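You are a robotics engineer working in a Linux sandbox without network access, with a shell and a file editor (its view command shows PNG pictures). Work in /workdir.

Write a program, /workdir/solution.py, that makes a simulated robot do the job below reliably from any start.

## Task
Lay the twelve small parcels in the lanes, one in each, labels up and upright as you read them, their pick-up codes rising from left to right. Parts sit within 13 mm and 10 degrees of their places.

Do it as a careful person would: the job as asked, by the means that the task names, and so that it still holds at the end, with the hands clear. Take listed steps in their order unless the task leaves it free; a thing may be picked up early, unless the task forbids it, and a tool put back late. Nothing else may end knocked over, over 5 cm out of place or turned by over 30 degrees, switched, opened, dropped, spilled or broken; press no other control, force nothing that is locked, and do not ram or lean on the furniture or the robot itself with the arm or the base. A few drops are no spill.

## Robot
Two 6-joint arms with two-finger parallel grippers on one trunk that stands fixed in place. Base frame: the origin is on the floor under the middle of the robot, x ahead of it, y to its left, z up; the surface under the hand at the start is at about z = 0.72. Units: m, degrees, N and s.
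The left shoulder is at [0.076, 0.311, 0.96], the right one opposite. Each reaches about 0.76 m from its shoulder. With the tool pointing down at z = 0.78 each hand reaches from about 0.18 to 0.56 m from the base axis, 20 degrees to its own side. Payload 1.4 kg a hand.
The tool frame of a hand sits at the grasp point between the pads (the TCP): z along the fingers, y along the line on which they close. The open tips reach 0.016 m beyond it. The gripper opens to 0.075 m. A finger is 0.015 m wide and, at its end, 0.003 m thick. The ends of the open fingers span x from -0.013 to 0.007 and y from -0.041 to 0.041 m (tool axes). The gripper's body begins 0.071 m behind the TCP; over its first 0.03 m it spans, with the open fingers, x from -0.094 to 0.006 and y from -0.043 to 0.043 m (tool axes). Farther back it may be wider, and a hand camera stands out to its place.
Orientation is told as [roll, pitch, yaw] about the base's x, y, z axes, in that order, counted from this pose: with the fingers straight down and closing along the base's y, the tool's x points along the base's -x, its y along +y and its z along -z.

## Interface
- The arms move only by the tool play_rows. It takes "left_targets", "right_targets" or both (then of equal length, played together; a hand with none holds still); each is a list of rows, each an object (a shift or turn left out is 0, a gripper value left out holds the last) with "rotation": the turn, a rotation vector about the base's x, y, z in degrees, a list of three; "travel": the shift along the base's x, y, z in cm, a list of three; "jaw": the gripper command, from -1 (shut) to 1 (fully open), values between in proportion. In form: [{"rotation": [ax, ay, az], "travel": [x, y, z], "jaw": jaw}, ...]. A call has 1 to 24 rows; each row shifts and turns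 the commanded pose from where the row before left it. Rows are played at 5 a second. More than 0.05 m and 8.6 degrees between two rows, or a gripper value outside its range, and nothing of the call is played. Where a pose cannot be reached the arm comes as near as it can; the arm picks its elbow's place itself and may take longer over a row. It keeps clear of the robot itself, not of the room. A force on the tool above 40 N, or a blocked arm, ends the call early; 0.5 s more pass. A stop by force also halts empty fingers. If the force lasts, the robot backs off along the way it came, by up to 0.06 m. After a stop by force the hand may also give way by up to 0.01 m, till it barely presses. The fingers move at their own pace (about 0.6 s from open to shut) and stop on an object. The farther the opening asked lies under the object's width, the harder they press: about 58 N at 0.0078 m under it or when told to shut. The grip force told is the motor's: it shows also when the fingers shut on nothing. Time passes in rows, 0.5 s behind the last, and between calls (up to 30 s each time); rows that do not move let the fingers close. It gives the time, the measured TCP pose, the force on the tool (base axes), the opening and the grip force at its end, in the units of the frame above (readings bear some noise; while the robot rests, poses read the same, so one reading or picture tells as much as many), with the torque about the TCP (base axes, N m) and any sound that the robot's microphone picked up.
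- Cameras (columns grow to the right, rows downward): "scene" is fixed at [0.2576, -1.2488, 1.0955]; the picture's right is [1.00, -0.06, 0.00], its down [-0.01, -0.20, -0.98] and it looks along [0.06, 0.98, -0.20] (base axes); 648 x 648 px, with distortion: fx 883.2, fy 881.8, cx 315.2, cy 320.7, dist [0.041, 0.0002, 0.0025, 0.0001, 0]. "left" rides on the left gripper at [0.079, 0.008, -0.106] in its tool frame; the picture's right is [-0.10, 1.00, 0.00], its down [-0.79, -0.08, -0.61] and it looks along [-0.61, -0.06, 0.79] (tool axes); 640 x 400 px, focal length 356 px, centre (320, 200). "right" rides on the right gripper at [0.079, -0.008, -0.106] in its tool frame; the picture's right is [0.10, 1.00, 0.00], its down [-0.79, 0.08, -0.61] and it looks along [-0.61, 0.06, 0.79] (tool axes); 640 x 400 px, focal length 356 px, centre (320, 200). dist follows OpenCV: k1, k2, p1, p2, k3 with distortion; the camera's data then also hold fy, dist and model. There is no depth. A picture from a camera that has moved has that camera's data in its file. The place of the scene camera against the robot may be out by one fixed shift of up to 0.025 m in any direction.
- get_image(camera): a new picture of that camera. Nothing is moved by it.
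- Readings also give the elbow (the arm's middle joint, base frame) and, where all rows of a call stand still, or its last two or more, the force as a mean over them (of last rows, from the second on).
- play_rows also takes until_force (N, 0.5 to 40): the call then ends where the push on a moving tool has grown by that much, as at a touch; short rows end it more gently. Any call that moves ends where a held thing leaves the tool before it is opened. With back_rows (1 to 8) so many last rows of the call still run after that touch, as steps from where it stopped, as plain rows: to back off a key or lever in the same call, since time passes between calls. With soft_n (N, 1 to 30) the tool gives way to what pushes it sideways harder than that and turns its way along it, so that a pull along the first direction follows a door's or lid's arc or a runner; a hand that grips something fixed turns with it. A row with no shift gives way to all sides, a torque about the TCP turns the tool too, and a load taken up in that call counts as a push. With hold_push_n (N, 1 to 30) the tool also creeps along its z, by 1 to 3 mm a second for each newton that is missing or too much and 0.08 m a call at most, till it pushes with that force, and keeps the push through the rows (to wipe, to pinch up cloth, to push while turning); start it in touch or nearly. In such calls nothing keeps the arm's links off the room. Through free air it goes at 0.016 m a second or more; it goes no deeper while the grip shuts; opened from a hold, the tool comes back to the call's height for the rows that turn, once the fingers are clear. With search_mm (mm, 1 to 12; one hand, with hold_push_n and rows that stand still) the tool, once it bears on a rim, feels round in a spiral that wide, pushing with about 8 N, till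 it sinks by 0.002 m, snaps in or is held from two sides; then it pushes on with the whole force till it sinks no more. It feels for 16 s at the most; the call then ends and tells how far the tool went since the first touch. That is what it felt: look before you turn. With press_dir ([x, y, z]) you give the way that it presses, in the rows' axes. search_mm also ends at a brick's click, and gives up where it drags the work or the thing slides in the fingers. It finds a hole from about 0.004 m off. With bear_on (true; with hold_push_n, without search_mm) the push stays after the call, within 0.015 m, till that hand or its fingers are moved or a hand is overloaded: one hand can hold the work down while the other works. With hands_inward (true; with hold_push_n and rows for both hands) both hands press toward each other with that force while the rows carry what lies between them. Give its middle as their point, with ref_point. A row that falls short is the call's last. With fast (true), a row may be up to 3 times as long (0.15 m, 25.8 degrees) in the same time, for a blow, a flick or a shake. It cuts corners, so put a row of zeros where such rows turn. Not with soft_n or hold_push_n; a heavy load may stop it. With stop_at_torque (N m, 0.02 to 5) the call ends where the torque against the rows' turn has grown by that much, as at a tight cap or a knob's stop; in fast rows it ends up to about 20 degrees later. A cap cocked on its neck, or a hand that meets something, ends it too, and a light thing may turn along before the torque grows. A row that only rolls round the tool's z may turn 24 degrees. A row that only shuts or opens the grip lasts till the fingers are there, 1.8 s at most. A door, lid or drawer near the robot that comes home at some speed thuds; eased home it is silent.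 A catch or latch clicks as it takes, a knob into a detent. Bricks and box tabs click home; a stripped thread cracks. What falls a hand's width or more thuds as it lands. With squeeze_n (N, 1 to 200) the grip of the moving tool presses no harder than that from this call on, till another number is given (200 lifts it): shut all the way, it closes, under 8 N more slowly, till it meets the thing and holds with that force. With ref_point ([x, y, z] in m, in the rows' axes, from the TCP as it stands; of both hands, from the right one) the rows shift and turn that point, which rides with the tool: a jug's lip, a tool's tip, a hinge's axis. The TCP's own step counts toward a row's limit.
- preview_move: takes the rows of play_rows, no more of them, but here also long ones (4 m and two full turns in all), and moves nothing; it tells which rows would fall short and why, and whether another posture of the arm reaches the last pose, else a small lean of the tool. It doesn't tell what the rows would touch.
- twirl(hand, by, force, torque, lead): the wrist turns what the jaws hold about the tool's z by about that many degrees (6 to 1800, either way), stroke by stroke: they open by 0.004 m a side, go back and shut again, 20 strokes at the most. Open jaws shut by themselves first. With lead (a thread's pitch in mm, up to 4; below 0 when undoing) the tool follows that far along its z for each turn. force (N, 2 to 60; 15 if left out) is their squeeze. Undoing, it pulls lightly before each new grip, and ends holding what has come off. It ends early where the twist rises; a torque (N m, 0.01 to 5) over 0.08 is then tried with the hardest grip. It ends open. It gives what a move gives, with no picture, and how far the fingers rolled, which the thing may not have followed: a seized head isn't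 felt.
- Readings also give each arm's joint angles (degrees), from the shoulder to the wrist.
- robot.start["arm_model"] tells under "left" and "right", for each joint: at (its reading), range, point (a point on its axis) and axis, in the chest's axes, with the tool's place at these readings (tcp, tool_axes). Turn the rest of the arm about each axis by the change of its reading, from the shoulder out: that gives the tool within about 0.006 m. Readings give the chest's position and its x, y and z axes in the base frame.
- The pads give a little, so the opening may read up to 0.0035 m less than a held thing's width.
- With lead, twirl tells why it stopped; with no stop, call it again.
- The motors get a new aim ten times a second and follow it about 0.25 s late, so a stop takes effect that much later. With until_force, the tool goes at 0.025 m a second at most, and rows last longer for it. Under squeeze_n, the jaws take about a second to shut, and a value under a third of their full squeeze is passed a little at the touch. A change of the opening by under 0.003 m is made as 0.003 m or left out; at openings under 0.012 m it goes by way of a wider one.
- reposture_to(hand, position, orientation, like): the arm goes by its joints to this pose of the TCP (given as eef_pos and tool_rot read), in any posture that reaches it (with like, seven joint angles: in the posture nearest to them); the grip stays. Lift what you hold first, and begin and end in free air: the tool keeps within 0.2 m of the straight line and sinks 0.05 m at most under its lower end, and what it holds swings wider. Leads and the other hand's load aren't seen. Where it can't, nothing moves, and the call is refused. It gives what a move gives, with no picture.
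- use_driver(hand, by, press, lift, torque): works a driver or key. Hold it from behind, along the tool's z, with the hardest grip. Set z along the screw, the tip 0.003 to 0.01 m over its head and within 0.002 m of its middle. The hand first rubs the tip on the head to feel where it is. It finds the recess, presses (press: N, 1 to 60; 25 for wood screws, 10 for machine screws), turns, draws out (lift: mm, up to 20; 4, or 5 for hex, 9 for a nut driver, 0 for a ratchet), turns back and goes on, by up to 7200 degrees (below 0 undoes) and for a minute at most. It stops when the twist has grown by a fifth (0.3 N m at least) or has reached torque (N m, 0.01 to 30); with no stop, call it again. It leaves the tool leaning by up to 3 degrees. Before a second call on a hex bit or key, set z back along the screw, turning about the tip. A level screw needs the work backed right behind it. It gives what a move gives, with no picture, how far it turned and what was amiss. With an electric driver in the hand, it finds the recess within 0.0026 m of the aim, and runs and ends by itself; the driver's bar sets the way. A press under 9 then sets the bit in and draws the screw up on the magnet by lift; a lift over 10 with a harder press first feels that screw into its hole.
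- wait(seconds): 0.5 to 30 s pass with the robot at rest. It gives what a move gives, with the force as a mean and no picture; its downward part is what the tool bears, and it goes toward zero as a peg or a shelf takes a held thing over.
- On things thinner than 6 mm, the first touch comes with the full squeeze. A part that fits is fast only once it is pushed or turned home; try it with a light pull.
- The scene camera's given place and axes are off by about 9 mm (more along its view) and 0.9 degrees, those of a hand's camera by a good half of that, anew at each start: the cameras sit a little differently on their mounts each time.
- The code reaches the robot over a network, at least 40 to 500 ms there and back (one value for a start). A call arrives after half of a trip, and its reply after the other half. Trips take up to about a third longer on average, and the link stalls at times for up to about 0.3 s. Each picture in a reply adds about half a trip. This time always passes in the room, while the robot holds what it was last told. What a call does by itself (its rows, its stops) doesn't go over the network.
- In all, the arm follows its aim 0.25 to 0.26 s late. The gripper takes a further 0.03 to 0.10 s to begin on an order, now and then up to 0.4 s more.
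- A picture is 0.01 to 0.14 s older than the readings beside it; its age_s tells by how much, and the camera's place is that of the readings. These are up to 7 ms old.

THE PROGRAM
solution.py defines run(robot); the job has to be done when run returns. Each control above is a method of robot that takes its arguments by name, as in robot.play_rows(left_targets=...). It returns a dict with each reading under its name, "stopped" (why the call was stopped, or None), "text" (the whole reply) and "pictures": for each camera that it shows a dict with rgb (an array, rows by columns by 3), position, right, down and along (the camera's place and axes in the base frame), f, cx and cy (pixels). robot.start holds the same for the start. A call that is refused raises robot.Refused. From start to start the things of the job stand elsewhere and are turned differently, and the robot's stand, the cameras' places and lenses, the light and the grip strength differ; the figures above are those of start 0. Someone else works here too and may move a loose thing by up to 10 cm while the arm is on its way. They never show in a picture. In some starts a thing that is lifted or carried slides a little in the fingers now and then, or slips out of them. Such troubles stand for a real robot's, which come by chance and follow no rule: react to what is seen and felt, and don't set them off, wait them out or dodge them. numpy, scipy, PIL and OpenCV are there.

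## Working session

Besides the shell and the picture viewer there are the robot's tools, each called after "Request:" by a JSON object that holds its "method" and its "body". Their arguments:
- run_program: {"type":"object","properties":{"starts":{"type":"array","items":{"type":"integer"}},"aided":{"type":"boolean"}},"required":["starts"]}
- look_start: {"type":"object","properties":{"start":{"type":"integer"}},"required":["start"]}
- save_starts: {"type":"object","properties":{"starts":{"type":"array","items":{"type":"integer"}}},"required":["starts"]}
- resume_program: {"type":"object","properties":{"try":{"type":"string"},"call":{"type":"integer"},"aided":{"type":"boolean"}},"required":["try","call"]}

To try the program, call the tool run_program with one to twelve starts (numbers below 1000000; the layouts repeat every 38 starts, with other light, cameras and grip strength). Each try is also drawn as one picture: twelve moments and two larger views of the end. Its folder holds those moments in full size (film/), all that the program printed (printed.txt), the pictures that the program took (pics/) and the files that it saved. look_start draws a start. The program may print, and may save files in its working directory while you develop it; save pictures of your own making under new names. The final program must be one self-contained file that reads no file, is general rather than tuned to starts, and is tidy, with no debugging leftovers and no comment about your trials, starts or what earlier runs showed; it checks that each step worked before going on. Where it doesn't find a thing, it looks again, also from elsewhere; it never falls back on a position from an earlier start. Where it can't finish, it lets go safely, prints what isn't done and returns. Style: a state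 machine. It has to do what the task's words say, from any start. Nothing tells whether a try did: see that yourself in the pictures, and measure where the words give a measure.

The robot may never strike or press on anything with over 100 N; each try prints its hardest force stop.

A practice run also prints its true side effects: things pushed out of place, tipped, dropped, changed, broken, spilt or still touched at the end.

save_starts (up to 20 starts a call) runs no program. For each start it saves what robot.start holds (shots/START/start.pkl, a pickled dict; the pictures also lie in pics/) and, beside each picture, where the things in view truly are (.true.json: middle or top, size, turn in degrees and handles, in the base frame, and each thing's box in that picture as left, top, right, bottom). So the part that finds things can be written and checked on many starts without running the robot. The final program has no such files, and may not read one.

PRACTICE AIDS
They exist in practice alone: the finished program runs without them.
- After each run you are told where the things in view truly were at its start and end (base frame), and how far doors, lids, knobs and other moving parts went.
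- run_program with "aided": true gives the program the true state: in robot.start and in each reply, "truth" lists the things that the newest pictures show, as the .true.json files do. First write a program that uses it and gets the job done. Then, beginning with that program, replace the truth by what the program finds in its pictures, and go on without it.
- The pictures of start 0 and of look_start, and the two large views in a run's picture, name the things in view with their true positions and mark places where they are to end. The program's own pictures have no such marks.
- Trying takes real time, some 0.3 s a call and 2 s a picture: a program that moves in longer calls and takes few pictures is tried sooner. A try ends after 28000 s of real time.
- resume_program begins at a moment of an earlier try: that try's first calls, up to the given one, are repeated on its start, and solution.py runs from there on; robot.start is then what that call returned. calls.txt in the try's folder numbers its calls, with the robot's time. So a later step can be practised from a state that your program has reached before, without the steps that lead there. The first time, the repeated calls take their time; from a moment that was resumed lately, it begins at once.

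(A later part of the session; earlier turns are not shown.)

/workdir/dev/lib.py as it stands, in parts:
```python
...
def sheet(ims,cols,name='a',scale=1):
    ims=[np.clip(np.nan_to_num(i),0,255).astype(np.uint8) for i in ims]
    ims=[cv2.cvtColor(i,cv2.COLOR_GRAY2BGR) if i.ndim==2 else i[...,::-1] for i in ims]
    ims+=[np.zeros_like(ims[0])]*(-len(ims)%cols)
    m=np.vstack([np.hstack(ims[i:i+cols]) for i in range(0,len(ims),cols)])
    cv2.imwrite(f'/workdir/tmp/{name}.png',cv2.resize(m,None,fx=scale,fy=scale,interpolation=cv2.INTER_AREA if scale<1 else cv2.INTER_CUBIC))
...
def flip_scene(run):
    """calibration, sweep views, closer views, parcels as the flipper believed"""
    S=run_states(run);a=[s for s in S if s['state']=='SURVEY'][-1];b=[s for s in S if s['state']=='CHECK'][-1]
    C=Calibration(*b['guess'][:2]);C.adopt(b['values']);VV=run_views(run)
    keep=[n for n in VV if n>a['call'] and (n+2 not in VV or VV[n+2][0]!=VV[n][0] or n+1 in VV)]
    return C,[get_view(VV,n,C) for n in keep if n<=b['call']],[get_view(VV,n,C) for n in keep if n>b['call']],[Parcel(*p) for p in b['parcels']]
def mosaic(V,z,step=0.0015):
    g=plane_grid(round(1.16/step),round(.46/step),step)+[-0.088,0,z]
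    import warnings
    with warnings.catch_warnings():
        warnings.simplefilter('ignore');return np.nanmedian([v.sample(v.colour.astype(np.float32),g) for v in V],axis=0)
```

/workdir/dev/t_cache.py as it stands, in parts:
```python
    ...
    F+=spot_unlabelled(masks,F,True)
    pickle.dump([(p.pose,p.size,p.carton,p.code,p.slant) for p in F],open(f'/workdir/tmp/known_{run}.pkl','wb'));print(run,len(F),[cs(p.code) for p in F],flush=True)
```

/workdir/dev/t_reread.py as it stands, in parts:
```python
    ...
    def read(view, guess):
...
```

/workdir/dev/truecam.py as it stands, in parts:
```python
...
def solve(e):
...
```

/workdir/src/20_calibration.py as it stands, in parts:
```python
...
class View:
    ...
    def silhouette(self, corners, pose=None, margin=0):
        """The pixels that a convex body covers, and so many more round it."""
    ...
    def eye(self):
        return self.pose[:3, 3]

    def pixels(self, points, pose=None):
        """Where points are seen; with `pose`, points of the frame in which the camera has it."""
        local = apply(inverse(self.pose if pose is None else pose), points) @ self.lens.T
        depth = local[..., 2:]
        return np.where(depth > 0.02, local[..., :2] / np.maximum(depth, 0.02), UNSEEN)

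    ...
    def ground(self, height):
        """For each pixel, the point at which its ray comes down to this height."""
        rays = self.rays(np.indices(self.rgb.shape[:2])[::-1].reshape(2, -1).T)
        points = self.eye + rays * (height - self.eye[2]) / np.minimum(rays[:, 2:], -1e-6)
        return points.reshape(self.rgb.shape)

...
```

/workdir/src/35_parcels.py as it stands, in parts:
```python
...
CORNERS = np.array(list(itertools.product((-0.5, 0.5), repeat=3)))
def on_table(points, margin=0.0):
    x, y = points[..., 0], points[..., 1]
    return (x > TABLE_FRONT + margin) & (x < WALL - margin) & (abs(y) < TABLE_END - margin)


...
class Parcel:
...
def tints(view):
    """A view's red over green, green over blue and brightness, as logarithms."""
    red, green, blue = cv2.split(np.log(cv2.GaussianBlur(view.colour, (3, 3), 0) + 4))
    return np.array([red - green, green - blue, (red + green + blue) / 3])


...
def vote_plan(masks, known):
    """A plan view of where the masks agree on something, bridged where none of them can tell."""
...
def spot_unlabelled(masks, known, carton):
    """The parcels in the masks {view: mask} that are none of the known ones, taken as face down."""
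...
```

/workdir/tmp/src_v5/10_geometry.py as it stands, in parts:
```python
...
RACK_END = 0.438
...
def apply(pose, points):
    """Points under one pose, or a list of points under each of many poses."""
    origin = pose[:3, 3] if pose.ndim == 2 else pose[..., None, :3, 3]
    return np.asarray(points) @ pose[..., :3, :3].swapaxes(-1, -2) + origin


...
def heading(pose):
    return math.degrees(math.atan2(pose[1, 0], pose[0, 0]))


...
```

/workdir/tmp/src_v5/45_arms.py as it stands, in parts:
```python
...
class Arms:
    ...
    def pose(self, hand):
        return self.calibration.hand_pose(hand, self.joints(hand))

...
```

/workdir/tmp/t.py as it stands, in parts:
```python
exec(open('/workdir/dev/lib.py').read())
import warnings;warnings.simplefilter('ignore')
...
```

View /workdir/tmp/a.png

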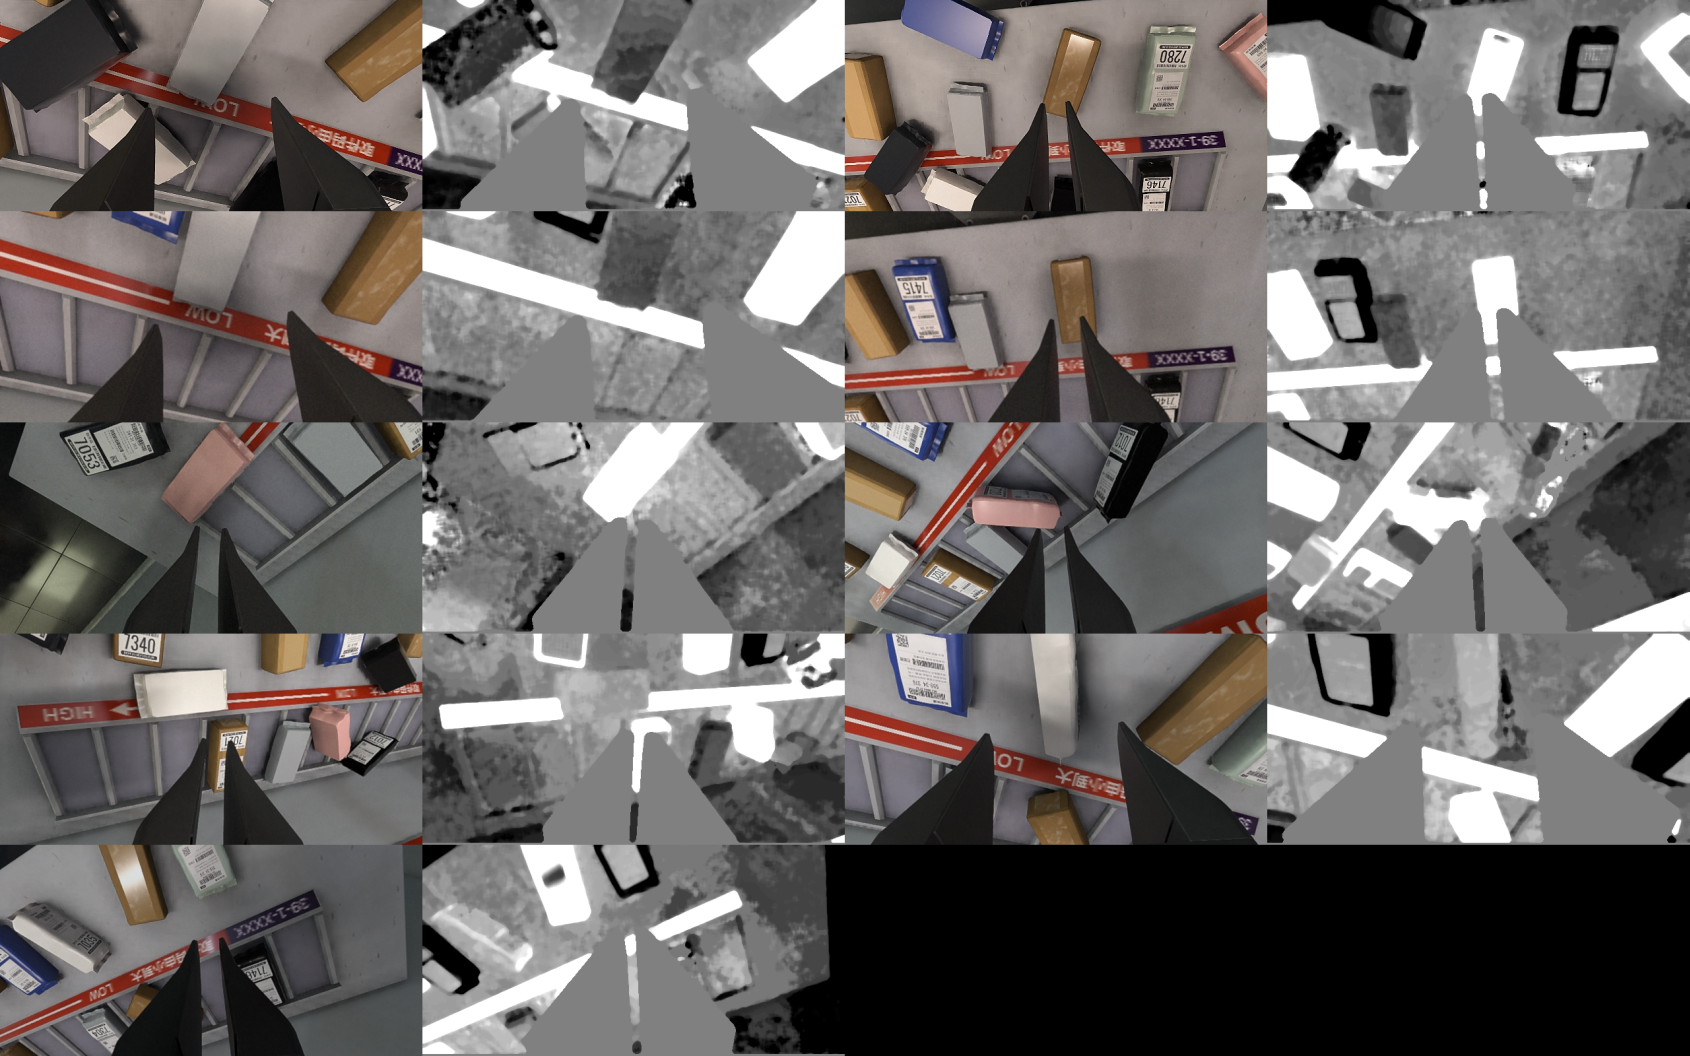

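```bash
cd /workdir && export OMP_NUM_THREADS=1 OPENBLAS_NUM_THREADS=1 && cat > tmp/wrap2.py <<'E'
def evened(tint, points, bare):
    """A tint without its grain and without the slow drift that it shows on the bare pixels."""
    tint = tint - np.median(tint[bare])
    tint = cv2.medianBlur(np.clip(128 + 500 * np.nan_to_num(tint), 0, 255).astype(np.uint8), 9) / 500 - 0.256
    x, y = np.moveaxis(points[..., :2] - points[bare].mean(axis=0)[:2], -1, 0) / 0.2
    terms = np.stack([1 + 0 * x, x, y, x * x, y * y], axis=-1)
    known, seen, drift = terms[bare][::20], tint[bare][::20], np.zeros(5)
    for _ in range(4):
        weighted = known.T / (1 + ((seen - known @ drift) / 0.008) ** 2) ** 2
        drift = np.linalg.solve(weighted @ known + 30 * np.eye(5), weighted @ seen)
    return tint - terms @ drift


def wrapping(view, known):
    points = view.ground(0.008)
    beside_strip = (abs(points[..., 0] + 0.083) > 0.017) | (abs(points[..., 1]) > RACK_END + 0.006)
    judged = on_table(points, 0.010) & beside_strip & ~np.isnan(view.grey)
    for parcel in known:
        judged &= ~view.silhouette(apply(parcel.pose, CORNERS * (parcel.size + 0.004)))
    bare = judged & ((abs(points[..., 0] + 0.01) > 0.09) | (abs(points[..., 1]) > RACK_END + 0.006))
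    if bare.sum() < 3000:
        return np.full(judged.shape, np.nan, np.float32)
    warm, yellow, bright = tints(view)
    yellow = evened(yellow, points, bare)
    warm = evened(warm + 0.22 * np.minimum(yellow, 0), points, judged)
    dark = cv2.medianBlur((bright < np.percentile(bright[judged], 85) - 0.95).astype(np.uint8), 5)
    odd = (abs(warm - 0.016) > 0.029) | (abs(yellow + 0.07) > 0.092) | dark
    return np.where(judged, odd, np.nan).astype(np.float32)
E
cat > dev/t_flip.py <<'E'
exec(open('/workdir/dev/lib.py').read())
import warnings,os;warnings.simplefilter('ignore')
if os.environ.get('X'): exec(open('/workdir/tmp/'+os.environ['X']).read())
ims=[];step=.0015
def topx(p): return np.c_[(.58-p[:,1])/step,(.142-p[:,0])/step].astype(np.int32)
for run in sys.argv[1:]:
    C,V,W,P=flip_scene(run);K=[Parcel(*p) for p in pickle.load(open(f'/workdir/tmp/known_{run}.pkl','rb'))]
    t=time.time();masks={v:wrapping(v,K) for v in V};t1=time.time()-t;plan=vote_plan(masks,K);F=spot_unlabelled(masks,K,False)
    print(run,round(t1,1),round(time.time()-t,1),len(F),'of',12-len(K))
    for p in F: print('    ',p.pose[:3,3]*1e3,round(heading(p.pose)),p.size*1e3)
    m=np.ascontiguousarray(np.clip(np.nan_to_num(mosaic(V,.036))*1.2,0,255).astype(np.uint8));cv2.putText(m,run[-2:],(5,20),0,.7,(255,255,0),2)
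    for p in F+K: cv2.polylines(m,[topx(apply(p.pose,np.array([[1,1,0],[1,-1,0],[-1,-1,0],[-1,1,0]])*p.size/2))],True,(0,255,0) if p in F else (0,120,255),1)
    ims+=[m,cv2.resize(plan*255,m.shape[1::-1])]
sheet(ims,2,name=os.environ.get('O','a'),scale=1 if len(ims)<9 else .85)
E
X=wrap2.py python dev/t_flip.py 020_start{1,5,17,24,55,3} > tmp/c1.txt & X=wrap2.py O=b python dev/t_flip.py 020_start{0,2,6,7,9,12} > tmp/c2.txt; wait; cat tmp/c1.txt tmp/c2.txt
```

```text
020_start1 1.1 1.3 0 of 5
020_start5 1.0 1.2 0 of 4
020_start17 1.0 1.2 0 of 5
020_start24 1.0 1.2 0 of 5
020_start55 1.0 1.2 0 of 5
020_start3 1.0 2.4 0 of 4
020_start0 1.1 2.5 0 of 4
020_start2 1.0 3.0 0 of 3
020_start6 1.0 2.4 0 of 2
020_start7 1.0 1.8 0 of 3
020_start9 1.0 1.8 0 of 4
020_start12 1.0 2.5 0 of 3
```

View /workdir/tmp/a.png

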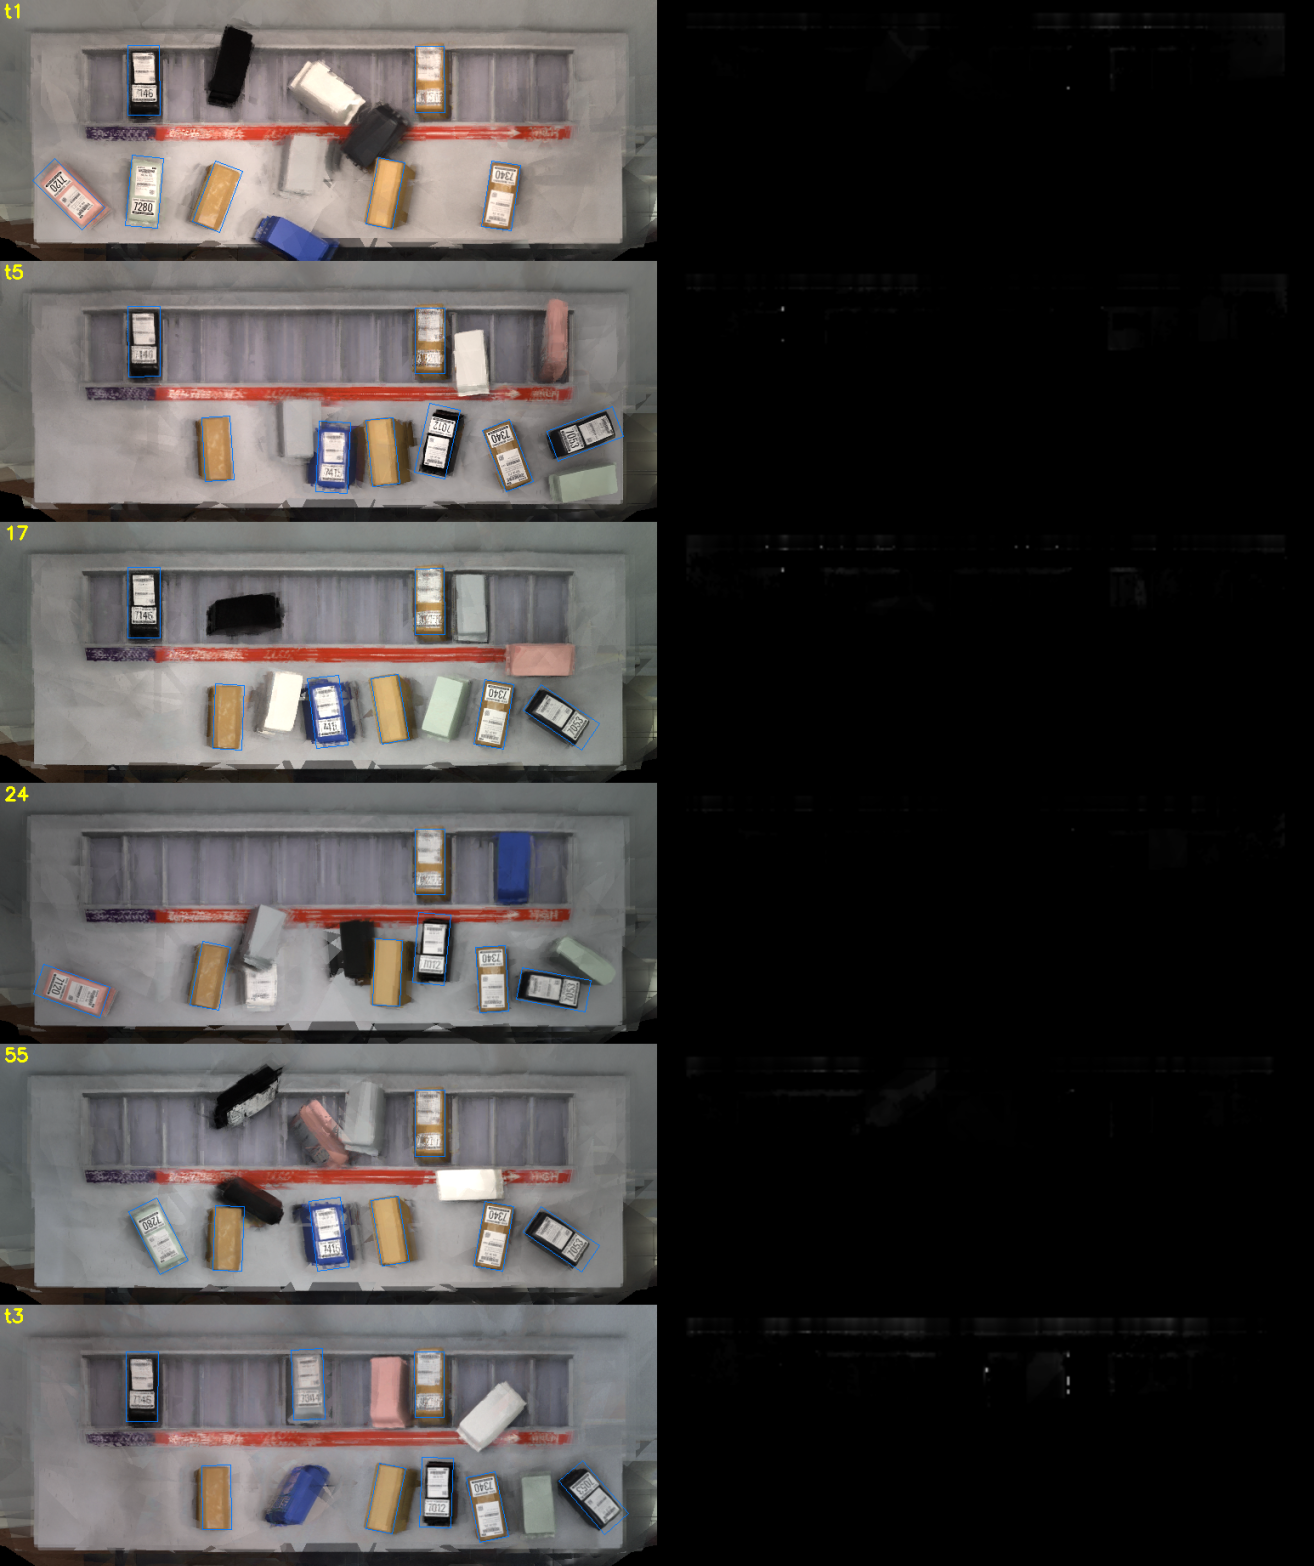

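```bash
cd /workdir && export OMP_NUM_THREADS=1 OPENBLAS_NUM_THREADS=1 && sed -i 's/np.median(tint\[bare\])/np.nanmedian(tint[bare])/; s/np.percentile(bright/np.nanpercentile(bright/' tmp/wrap2.py
X=wrap2.py python dev/t_flip.py 020_start{1,5,17,24,55,3} > tmp/c1.txt & X=wrap2.py O=b python dev/t_flip.py 020_start{0,2,6,7,9,12} > tmp/c2.txt; wait; cat tmp/c1.txt tmp/c2.txt
```

```text
020_start1 1.2 7.3 5 of 5
     [-146.45   41.61   14.82] -7 [116.04  48.43  29.64]
     [-279.     51.6    23.26] 61 [115.24  35.93  46.52]
     [ 22.47 174.36  29.83] 166 [114.14  54.69  35.66]
     [-97.66 -80.75  19.62] 135 [113.66  50.37  39.25]
     [-19.35   4.91  35.21] 55 [114.61  50.18  30.43]
020_start5 1.3 7.5 4 of 4
     [-250.54 -458.77   18.64] 103 [115.28  57.3   37.28]
     [ -41.12 -254.34   26.03] 2 [115.48  60.04  28.06]
     [-153.97   49.92   14.79] 2 [116.    48.67  29.58]
     [   1.95 -405.01   29.92] -2 [123.03  48.96  35.85]
020_start17 1.2 7.2 5 of 5
     [-175.13   75.3    16.53] 167 [122.86  50.28  33.05]
     [-184.68 -203.11   17.77] 162 [119.47  59.03  35.54]
     [ -98.83 -372.71   19.57] 90 [117.52  55.98  39.15]
     [  -4.29 -253.44   25.49] 1 [116.52  58.86  26.98]
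     [-25.41 151.97  36.27] 96 [121.42  53.82  32.54]
020_start24 1.1 5.4 4 of 5
     [-148.    -44.49   14.5 ] 5 [116.08  50.65  29.01]
     [  -5.6  -324.67   28.76] -1 [114.26  62.34  33.52]
     [-171.64 -450.36   22.17] 57 [110.68  44.24  44.35]
     [-131.01  114.37   23.09] 168 [109.93  52.41  46.17]
020_start55 1.1 7.2 3 of 5
     [-103.1  -248.68   15.79] 91 [118.61  51.87  31.58]
     [-129.05  129.27   15.51] 59 [114.22  50.7   31.01]
     [-25.78  17.38  40.22] 36 [120.31  54.52  40.43]
020_start3 1.1 7.0 4 of 4
     [ -13.16 -108.31   30.85] 0 [113.75  55.83  37.71]
     [-210.98 -373.1    18.  ] 4 [120.82  57.52  36.  ]
     [-194.25   51.71   26.85] 149 [107.7   39.74  53.7 ]
     [ -55.64 -288.33   34.58] 135 [112.22  54.82  29.17]
020_start0 1.2 7.1 4 of 4
     [  -8.62 -111.36   30.32] 1 [114.64  56.97  36.63]
     [-116.31  204.68   16.81] 89 [116.57  52.11  33.61]
     [  -7.11 -400.53   27.92] 0 [115.28  58.5   31.84]
     [-210.68   91.14   26.32] 162 [115.67  25.37  52.64]
020_start2 1.1 7.2 3 of 3
     [-203.3   112.57   18.06] 146 [118.55  53.51  36.13]
     [  22.43 -393.65   41.09] 36 [119.12  55.4   42.18]
     [ -88.68 -338.5    27.09] 25 [114.42  33.01  54.18]
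020_start6 1.1 7.2 1 of 2
     [  -8.1  -328.24   29.94] -1 [115.66  57.92  35.88]
020_start7 1.1 7.1 1 of 3
     [-34.11 196.54  33.95] 123 [119.29  51.79  27.9 ]
020_start9 1.1 7.1 4 of 4
     [ -6.1  181.1   27.27] 0 [113.99  55.64  30.54]
     [  -3.31 -323.92   24.89] 3 [115.48  59.82  25.78]
     [-99.83 112.24  29.27] 162 [114.06  37.28  58.54]
     [  -1.92 -251.09   39.82] 2 [115.95  39.68  55.64]
020_start12 1.2 7.0 2 of 3
     [-209.71  103.18   21.66] 166 [116.22  47.14  43.32]
     [ -63.12 -124.05   45.68] 14 [111.38  38.59  51.37]
```

View /workdir/tmp/a.png

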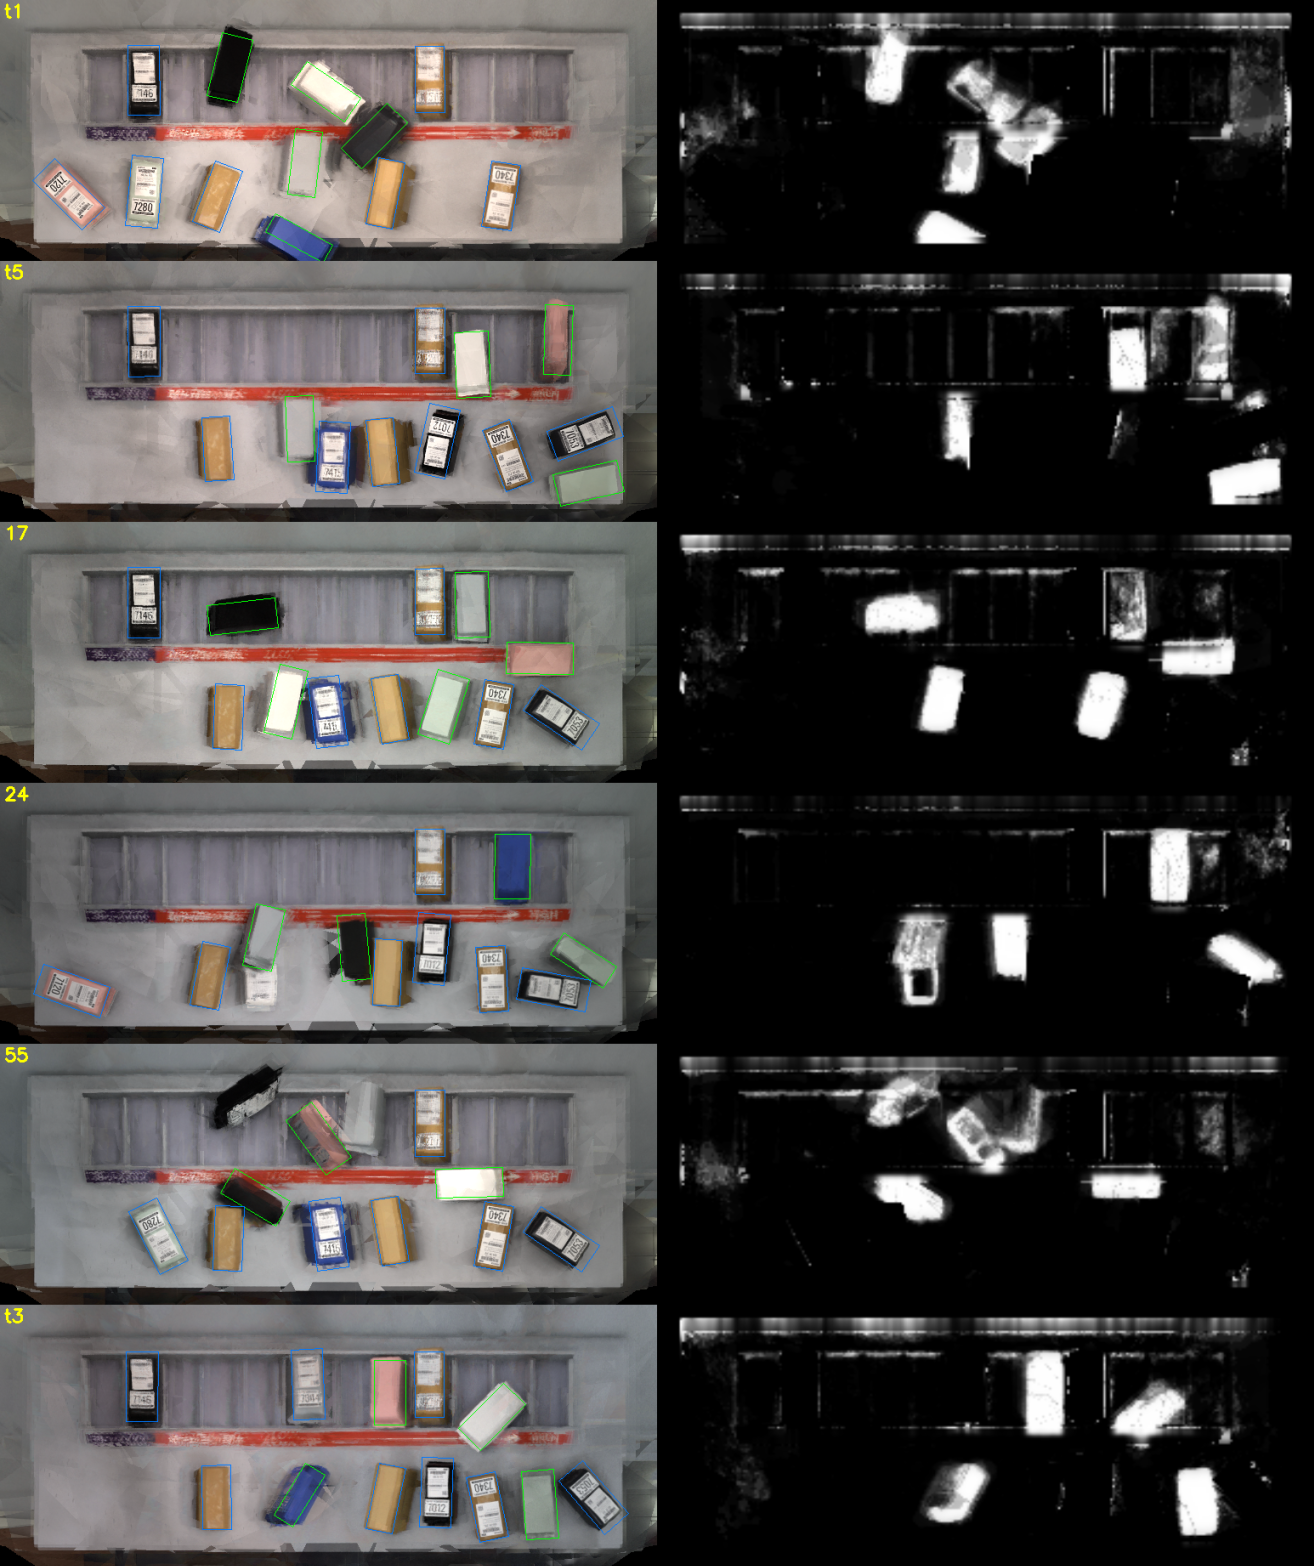

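View /workdir/tmp/b.png

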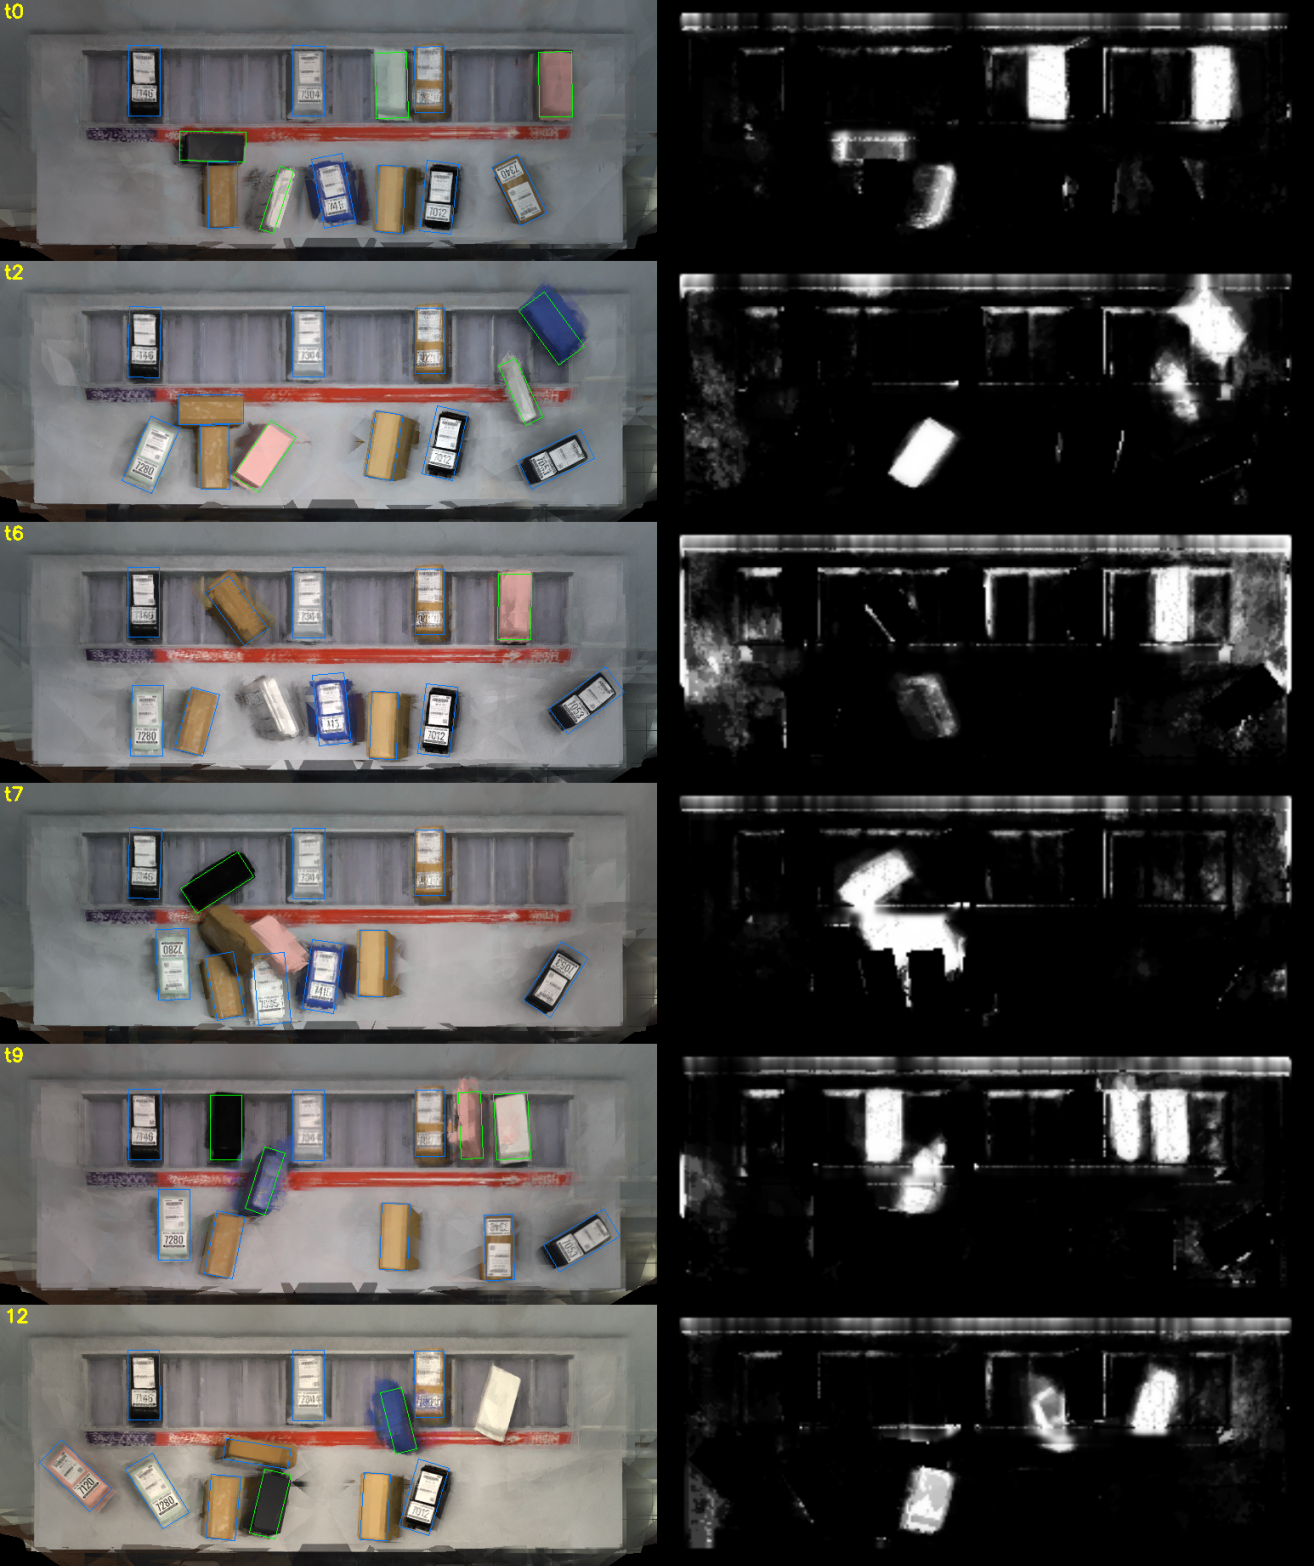

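```bash
cd /workdir && export OMP_NUM_THREADS=1 OPENBLAS_NUM_THREADS=1 && cat > tmp/t.py <<'E'
exec(open('/workdir/dev/lib.py').read())
import warnings;warnings.simplefilter('ignore')
exec(open('/workdir/tmp/wrap2.py').read())
ims=[]
for k,pt in ((12,(-.04,-.29,.03)),(6,(-.19,.1,.03)),(55,(0.01,-.064,.03)),(55,(0.04,.14,.03)),(0,(-.115,.2,.03))):
    run=f'020_start{k}';C,V,W,P=flip_scene(run);n=0;K=[Parcel(*p) for p in pickle.load(open(f'/workdir/tmp/known_{run}.pkl','rb'))];pt=np.array(pt)
    if k==12:
        note=lambda *a: print(a[3]);spot_unlabelled({v:wrapping(v,K) for v in V},K,False)
    row=[];rm=[]
    for v in V+W:
        px=v.pixels(pt)
        if not (40<px[0]<600 and 20<px[1]<280) or np.isnan(v.grey[int(px[1]),int(px[0])]): continue
        m=np.nan_to_num(wrapping(v,K),nan=.5)*255
        s=int(0.09*v.lens[0,0]/np.linalg.norm(v.eye-pt));f=lambda im:cv2.resize(cv2.getRectSubPix(im,(2*s,2*s),tuple(map(float,px))),(160,160))
        row.append(f(v.rgb));rm.append(f(m.astype(np.uint8)))
    z=[np.zeros((160,160))]*10
    ims+=(row+z)[:10]+(rm+z)[:10]
sheet(ims,10)
E
python tmp/t.py
```

```text
[(array([ -23.53, -304.18,   36.01]), array([117.34,  53.68,  32.01]), array([ 55.28,  15.18, 164.17]))]
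[(array([ -27.75, -302.2 ,   45.11]), array([116.04,  40.98,  50.21]), array([ 31.64,  22.23, 161.49]))]
[(array([-209.71,  103.18,   21.66]), array([116.22,  47.14,  43.32]), array([ 83.19,  66.58, 166.01]))]
[(array([-209.36,  103.41,   23.2 ]), array([116.21,  45.53,  46.39]), array([ 82.57,  70.01, 165.15]))]
[(array([ -59.31, -124.01,   40.77]), array([115.88,  51.51,  41.54]), array([49.19, 61.56, 24.07]))]
[(array([ -63.12, -124.05,   45.68]), array([111.38,  38.59,  51.37]), array([55.21, 69.62, 14.06]))]
[(array([-232.03,  492.96,   18.04]), array([116.32,  52.37,  36.08]), array([12.22, 11.57, -9.71]))]
[(array([-231.73,  510.39,   26.  ]), array([116.27,  35.61,  52.  ]), array([34.65,  7.63, -2.3 ]))]
[(array([ 109.82, -483.17,   18.  ]), array([115.7 ,  51.71,  36.  ]), array([  8.78,  13.17, 102.51]))]
[(array([  98.08, -467.8 ,   26.  ]), array([116.87,  36.08,  52.  ]), array([ 14.55,   9.39, 101.1 ]))]
[(array([  98.81, -424.37,   18.  ]), array([116.64,  52.32,  36.  ]), array([34.5 ,  7.59, 92.48]))]
[(array([  91.02, -421.1 ,   26.  ]), array([116.1 ,  36.83,  52.  ]), array([34.57,  8.04, 92.39]))]
[(array([  98.39, -394.67,   18.04]), array([117.19,  52.34,  36.07]), array([37.31, 12.37, 89.62]))]
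[(array([  90.65, -395.01,   26.  ]), array([116.15,  36.69,  52.  ]), array([37.64, 11.23, 89.98]))]
[(array([  97.79, -370.92,   18.01]), array([117.06,  52.37,  36.03]), array([36.06,  9.35, 89.63]))]
[(array([  90.51, -372.54,   26.  ]), array([115.2 ,  36.68,  52.  ]), array([34.59, 13.14, 88.36]))]
[(array([  -3.42, -459.59,   17.34]), array([116.94,  49.74,  34.68]), array([28.41, 19.81, -0.9 ]))]
[(array([ -13.19, -454.82,   25.07]), array([114.53,  40.49,  50.14]), array([28.23, 23.28,  0.37]))]
[(array([103.98, 481.97,  18.  ]), array([116.  ,  51.91,  36.  ]), array([ 6.45,  0.  , 89.36]))]
[(array([ 99.67, 482.21,  26.  ]), array([116.  ,  36.11,  52.  ]), array([ 4.69,  0.  , 85.88]))]
```

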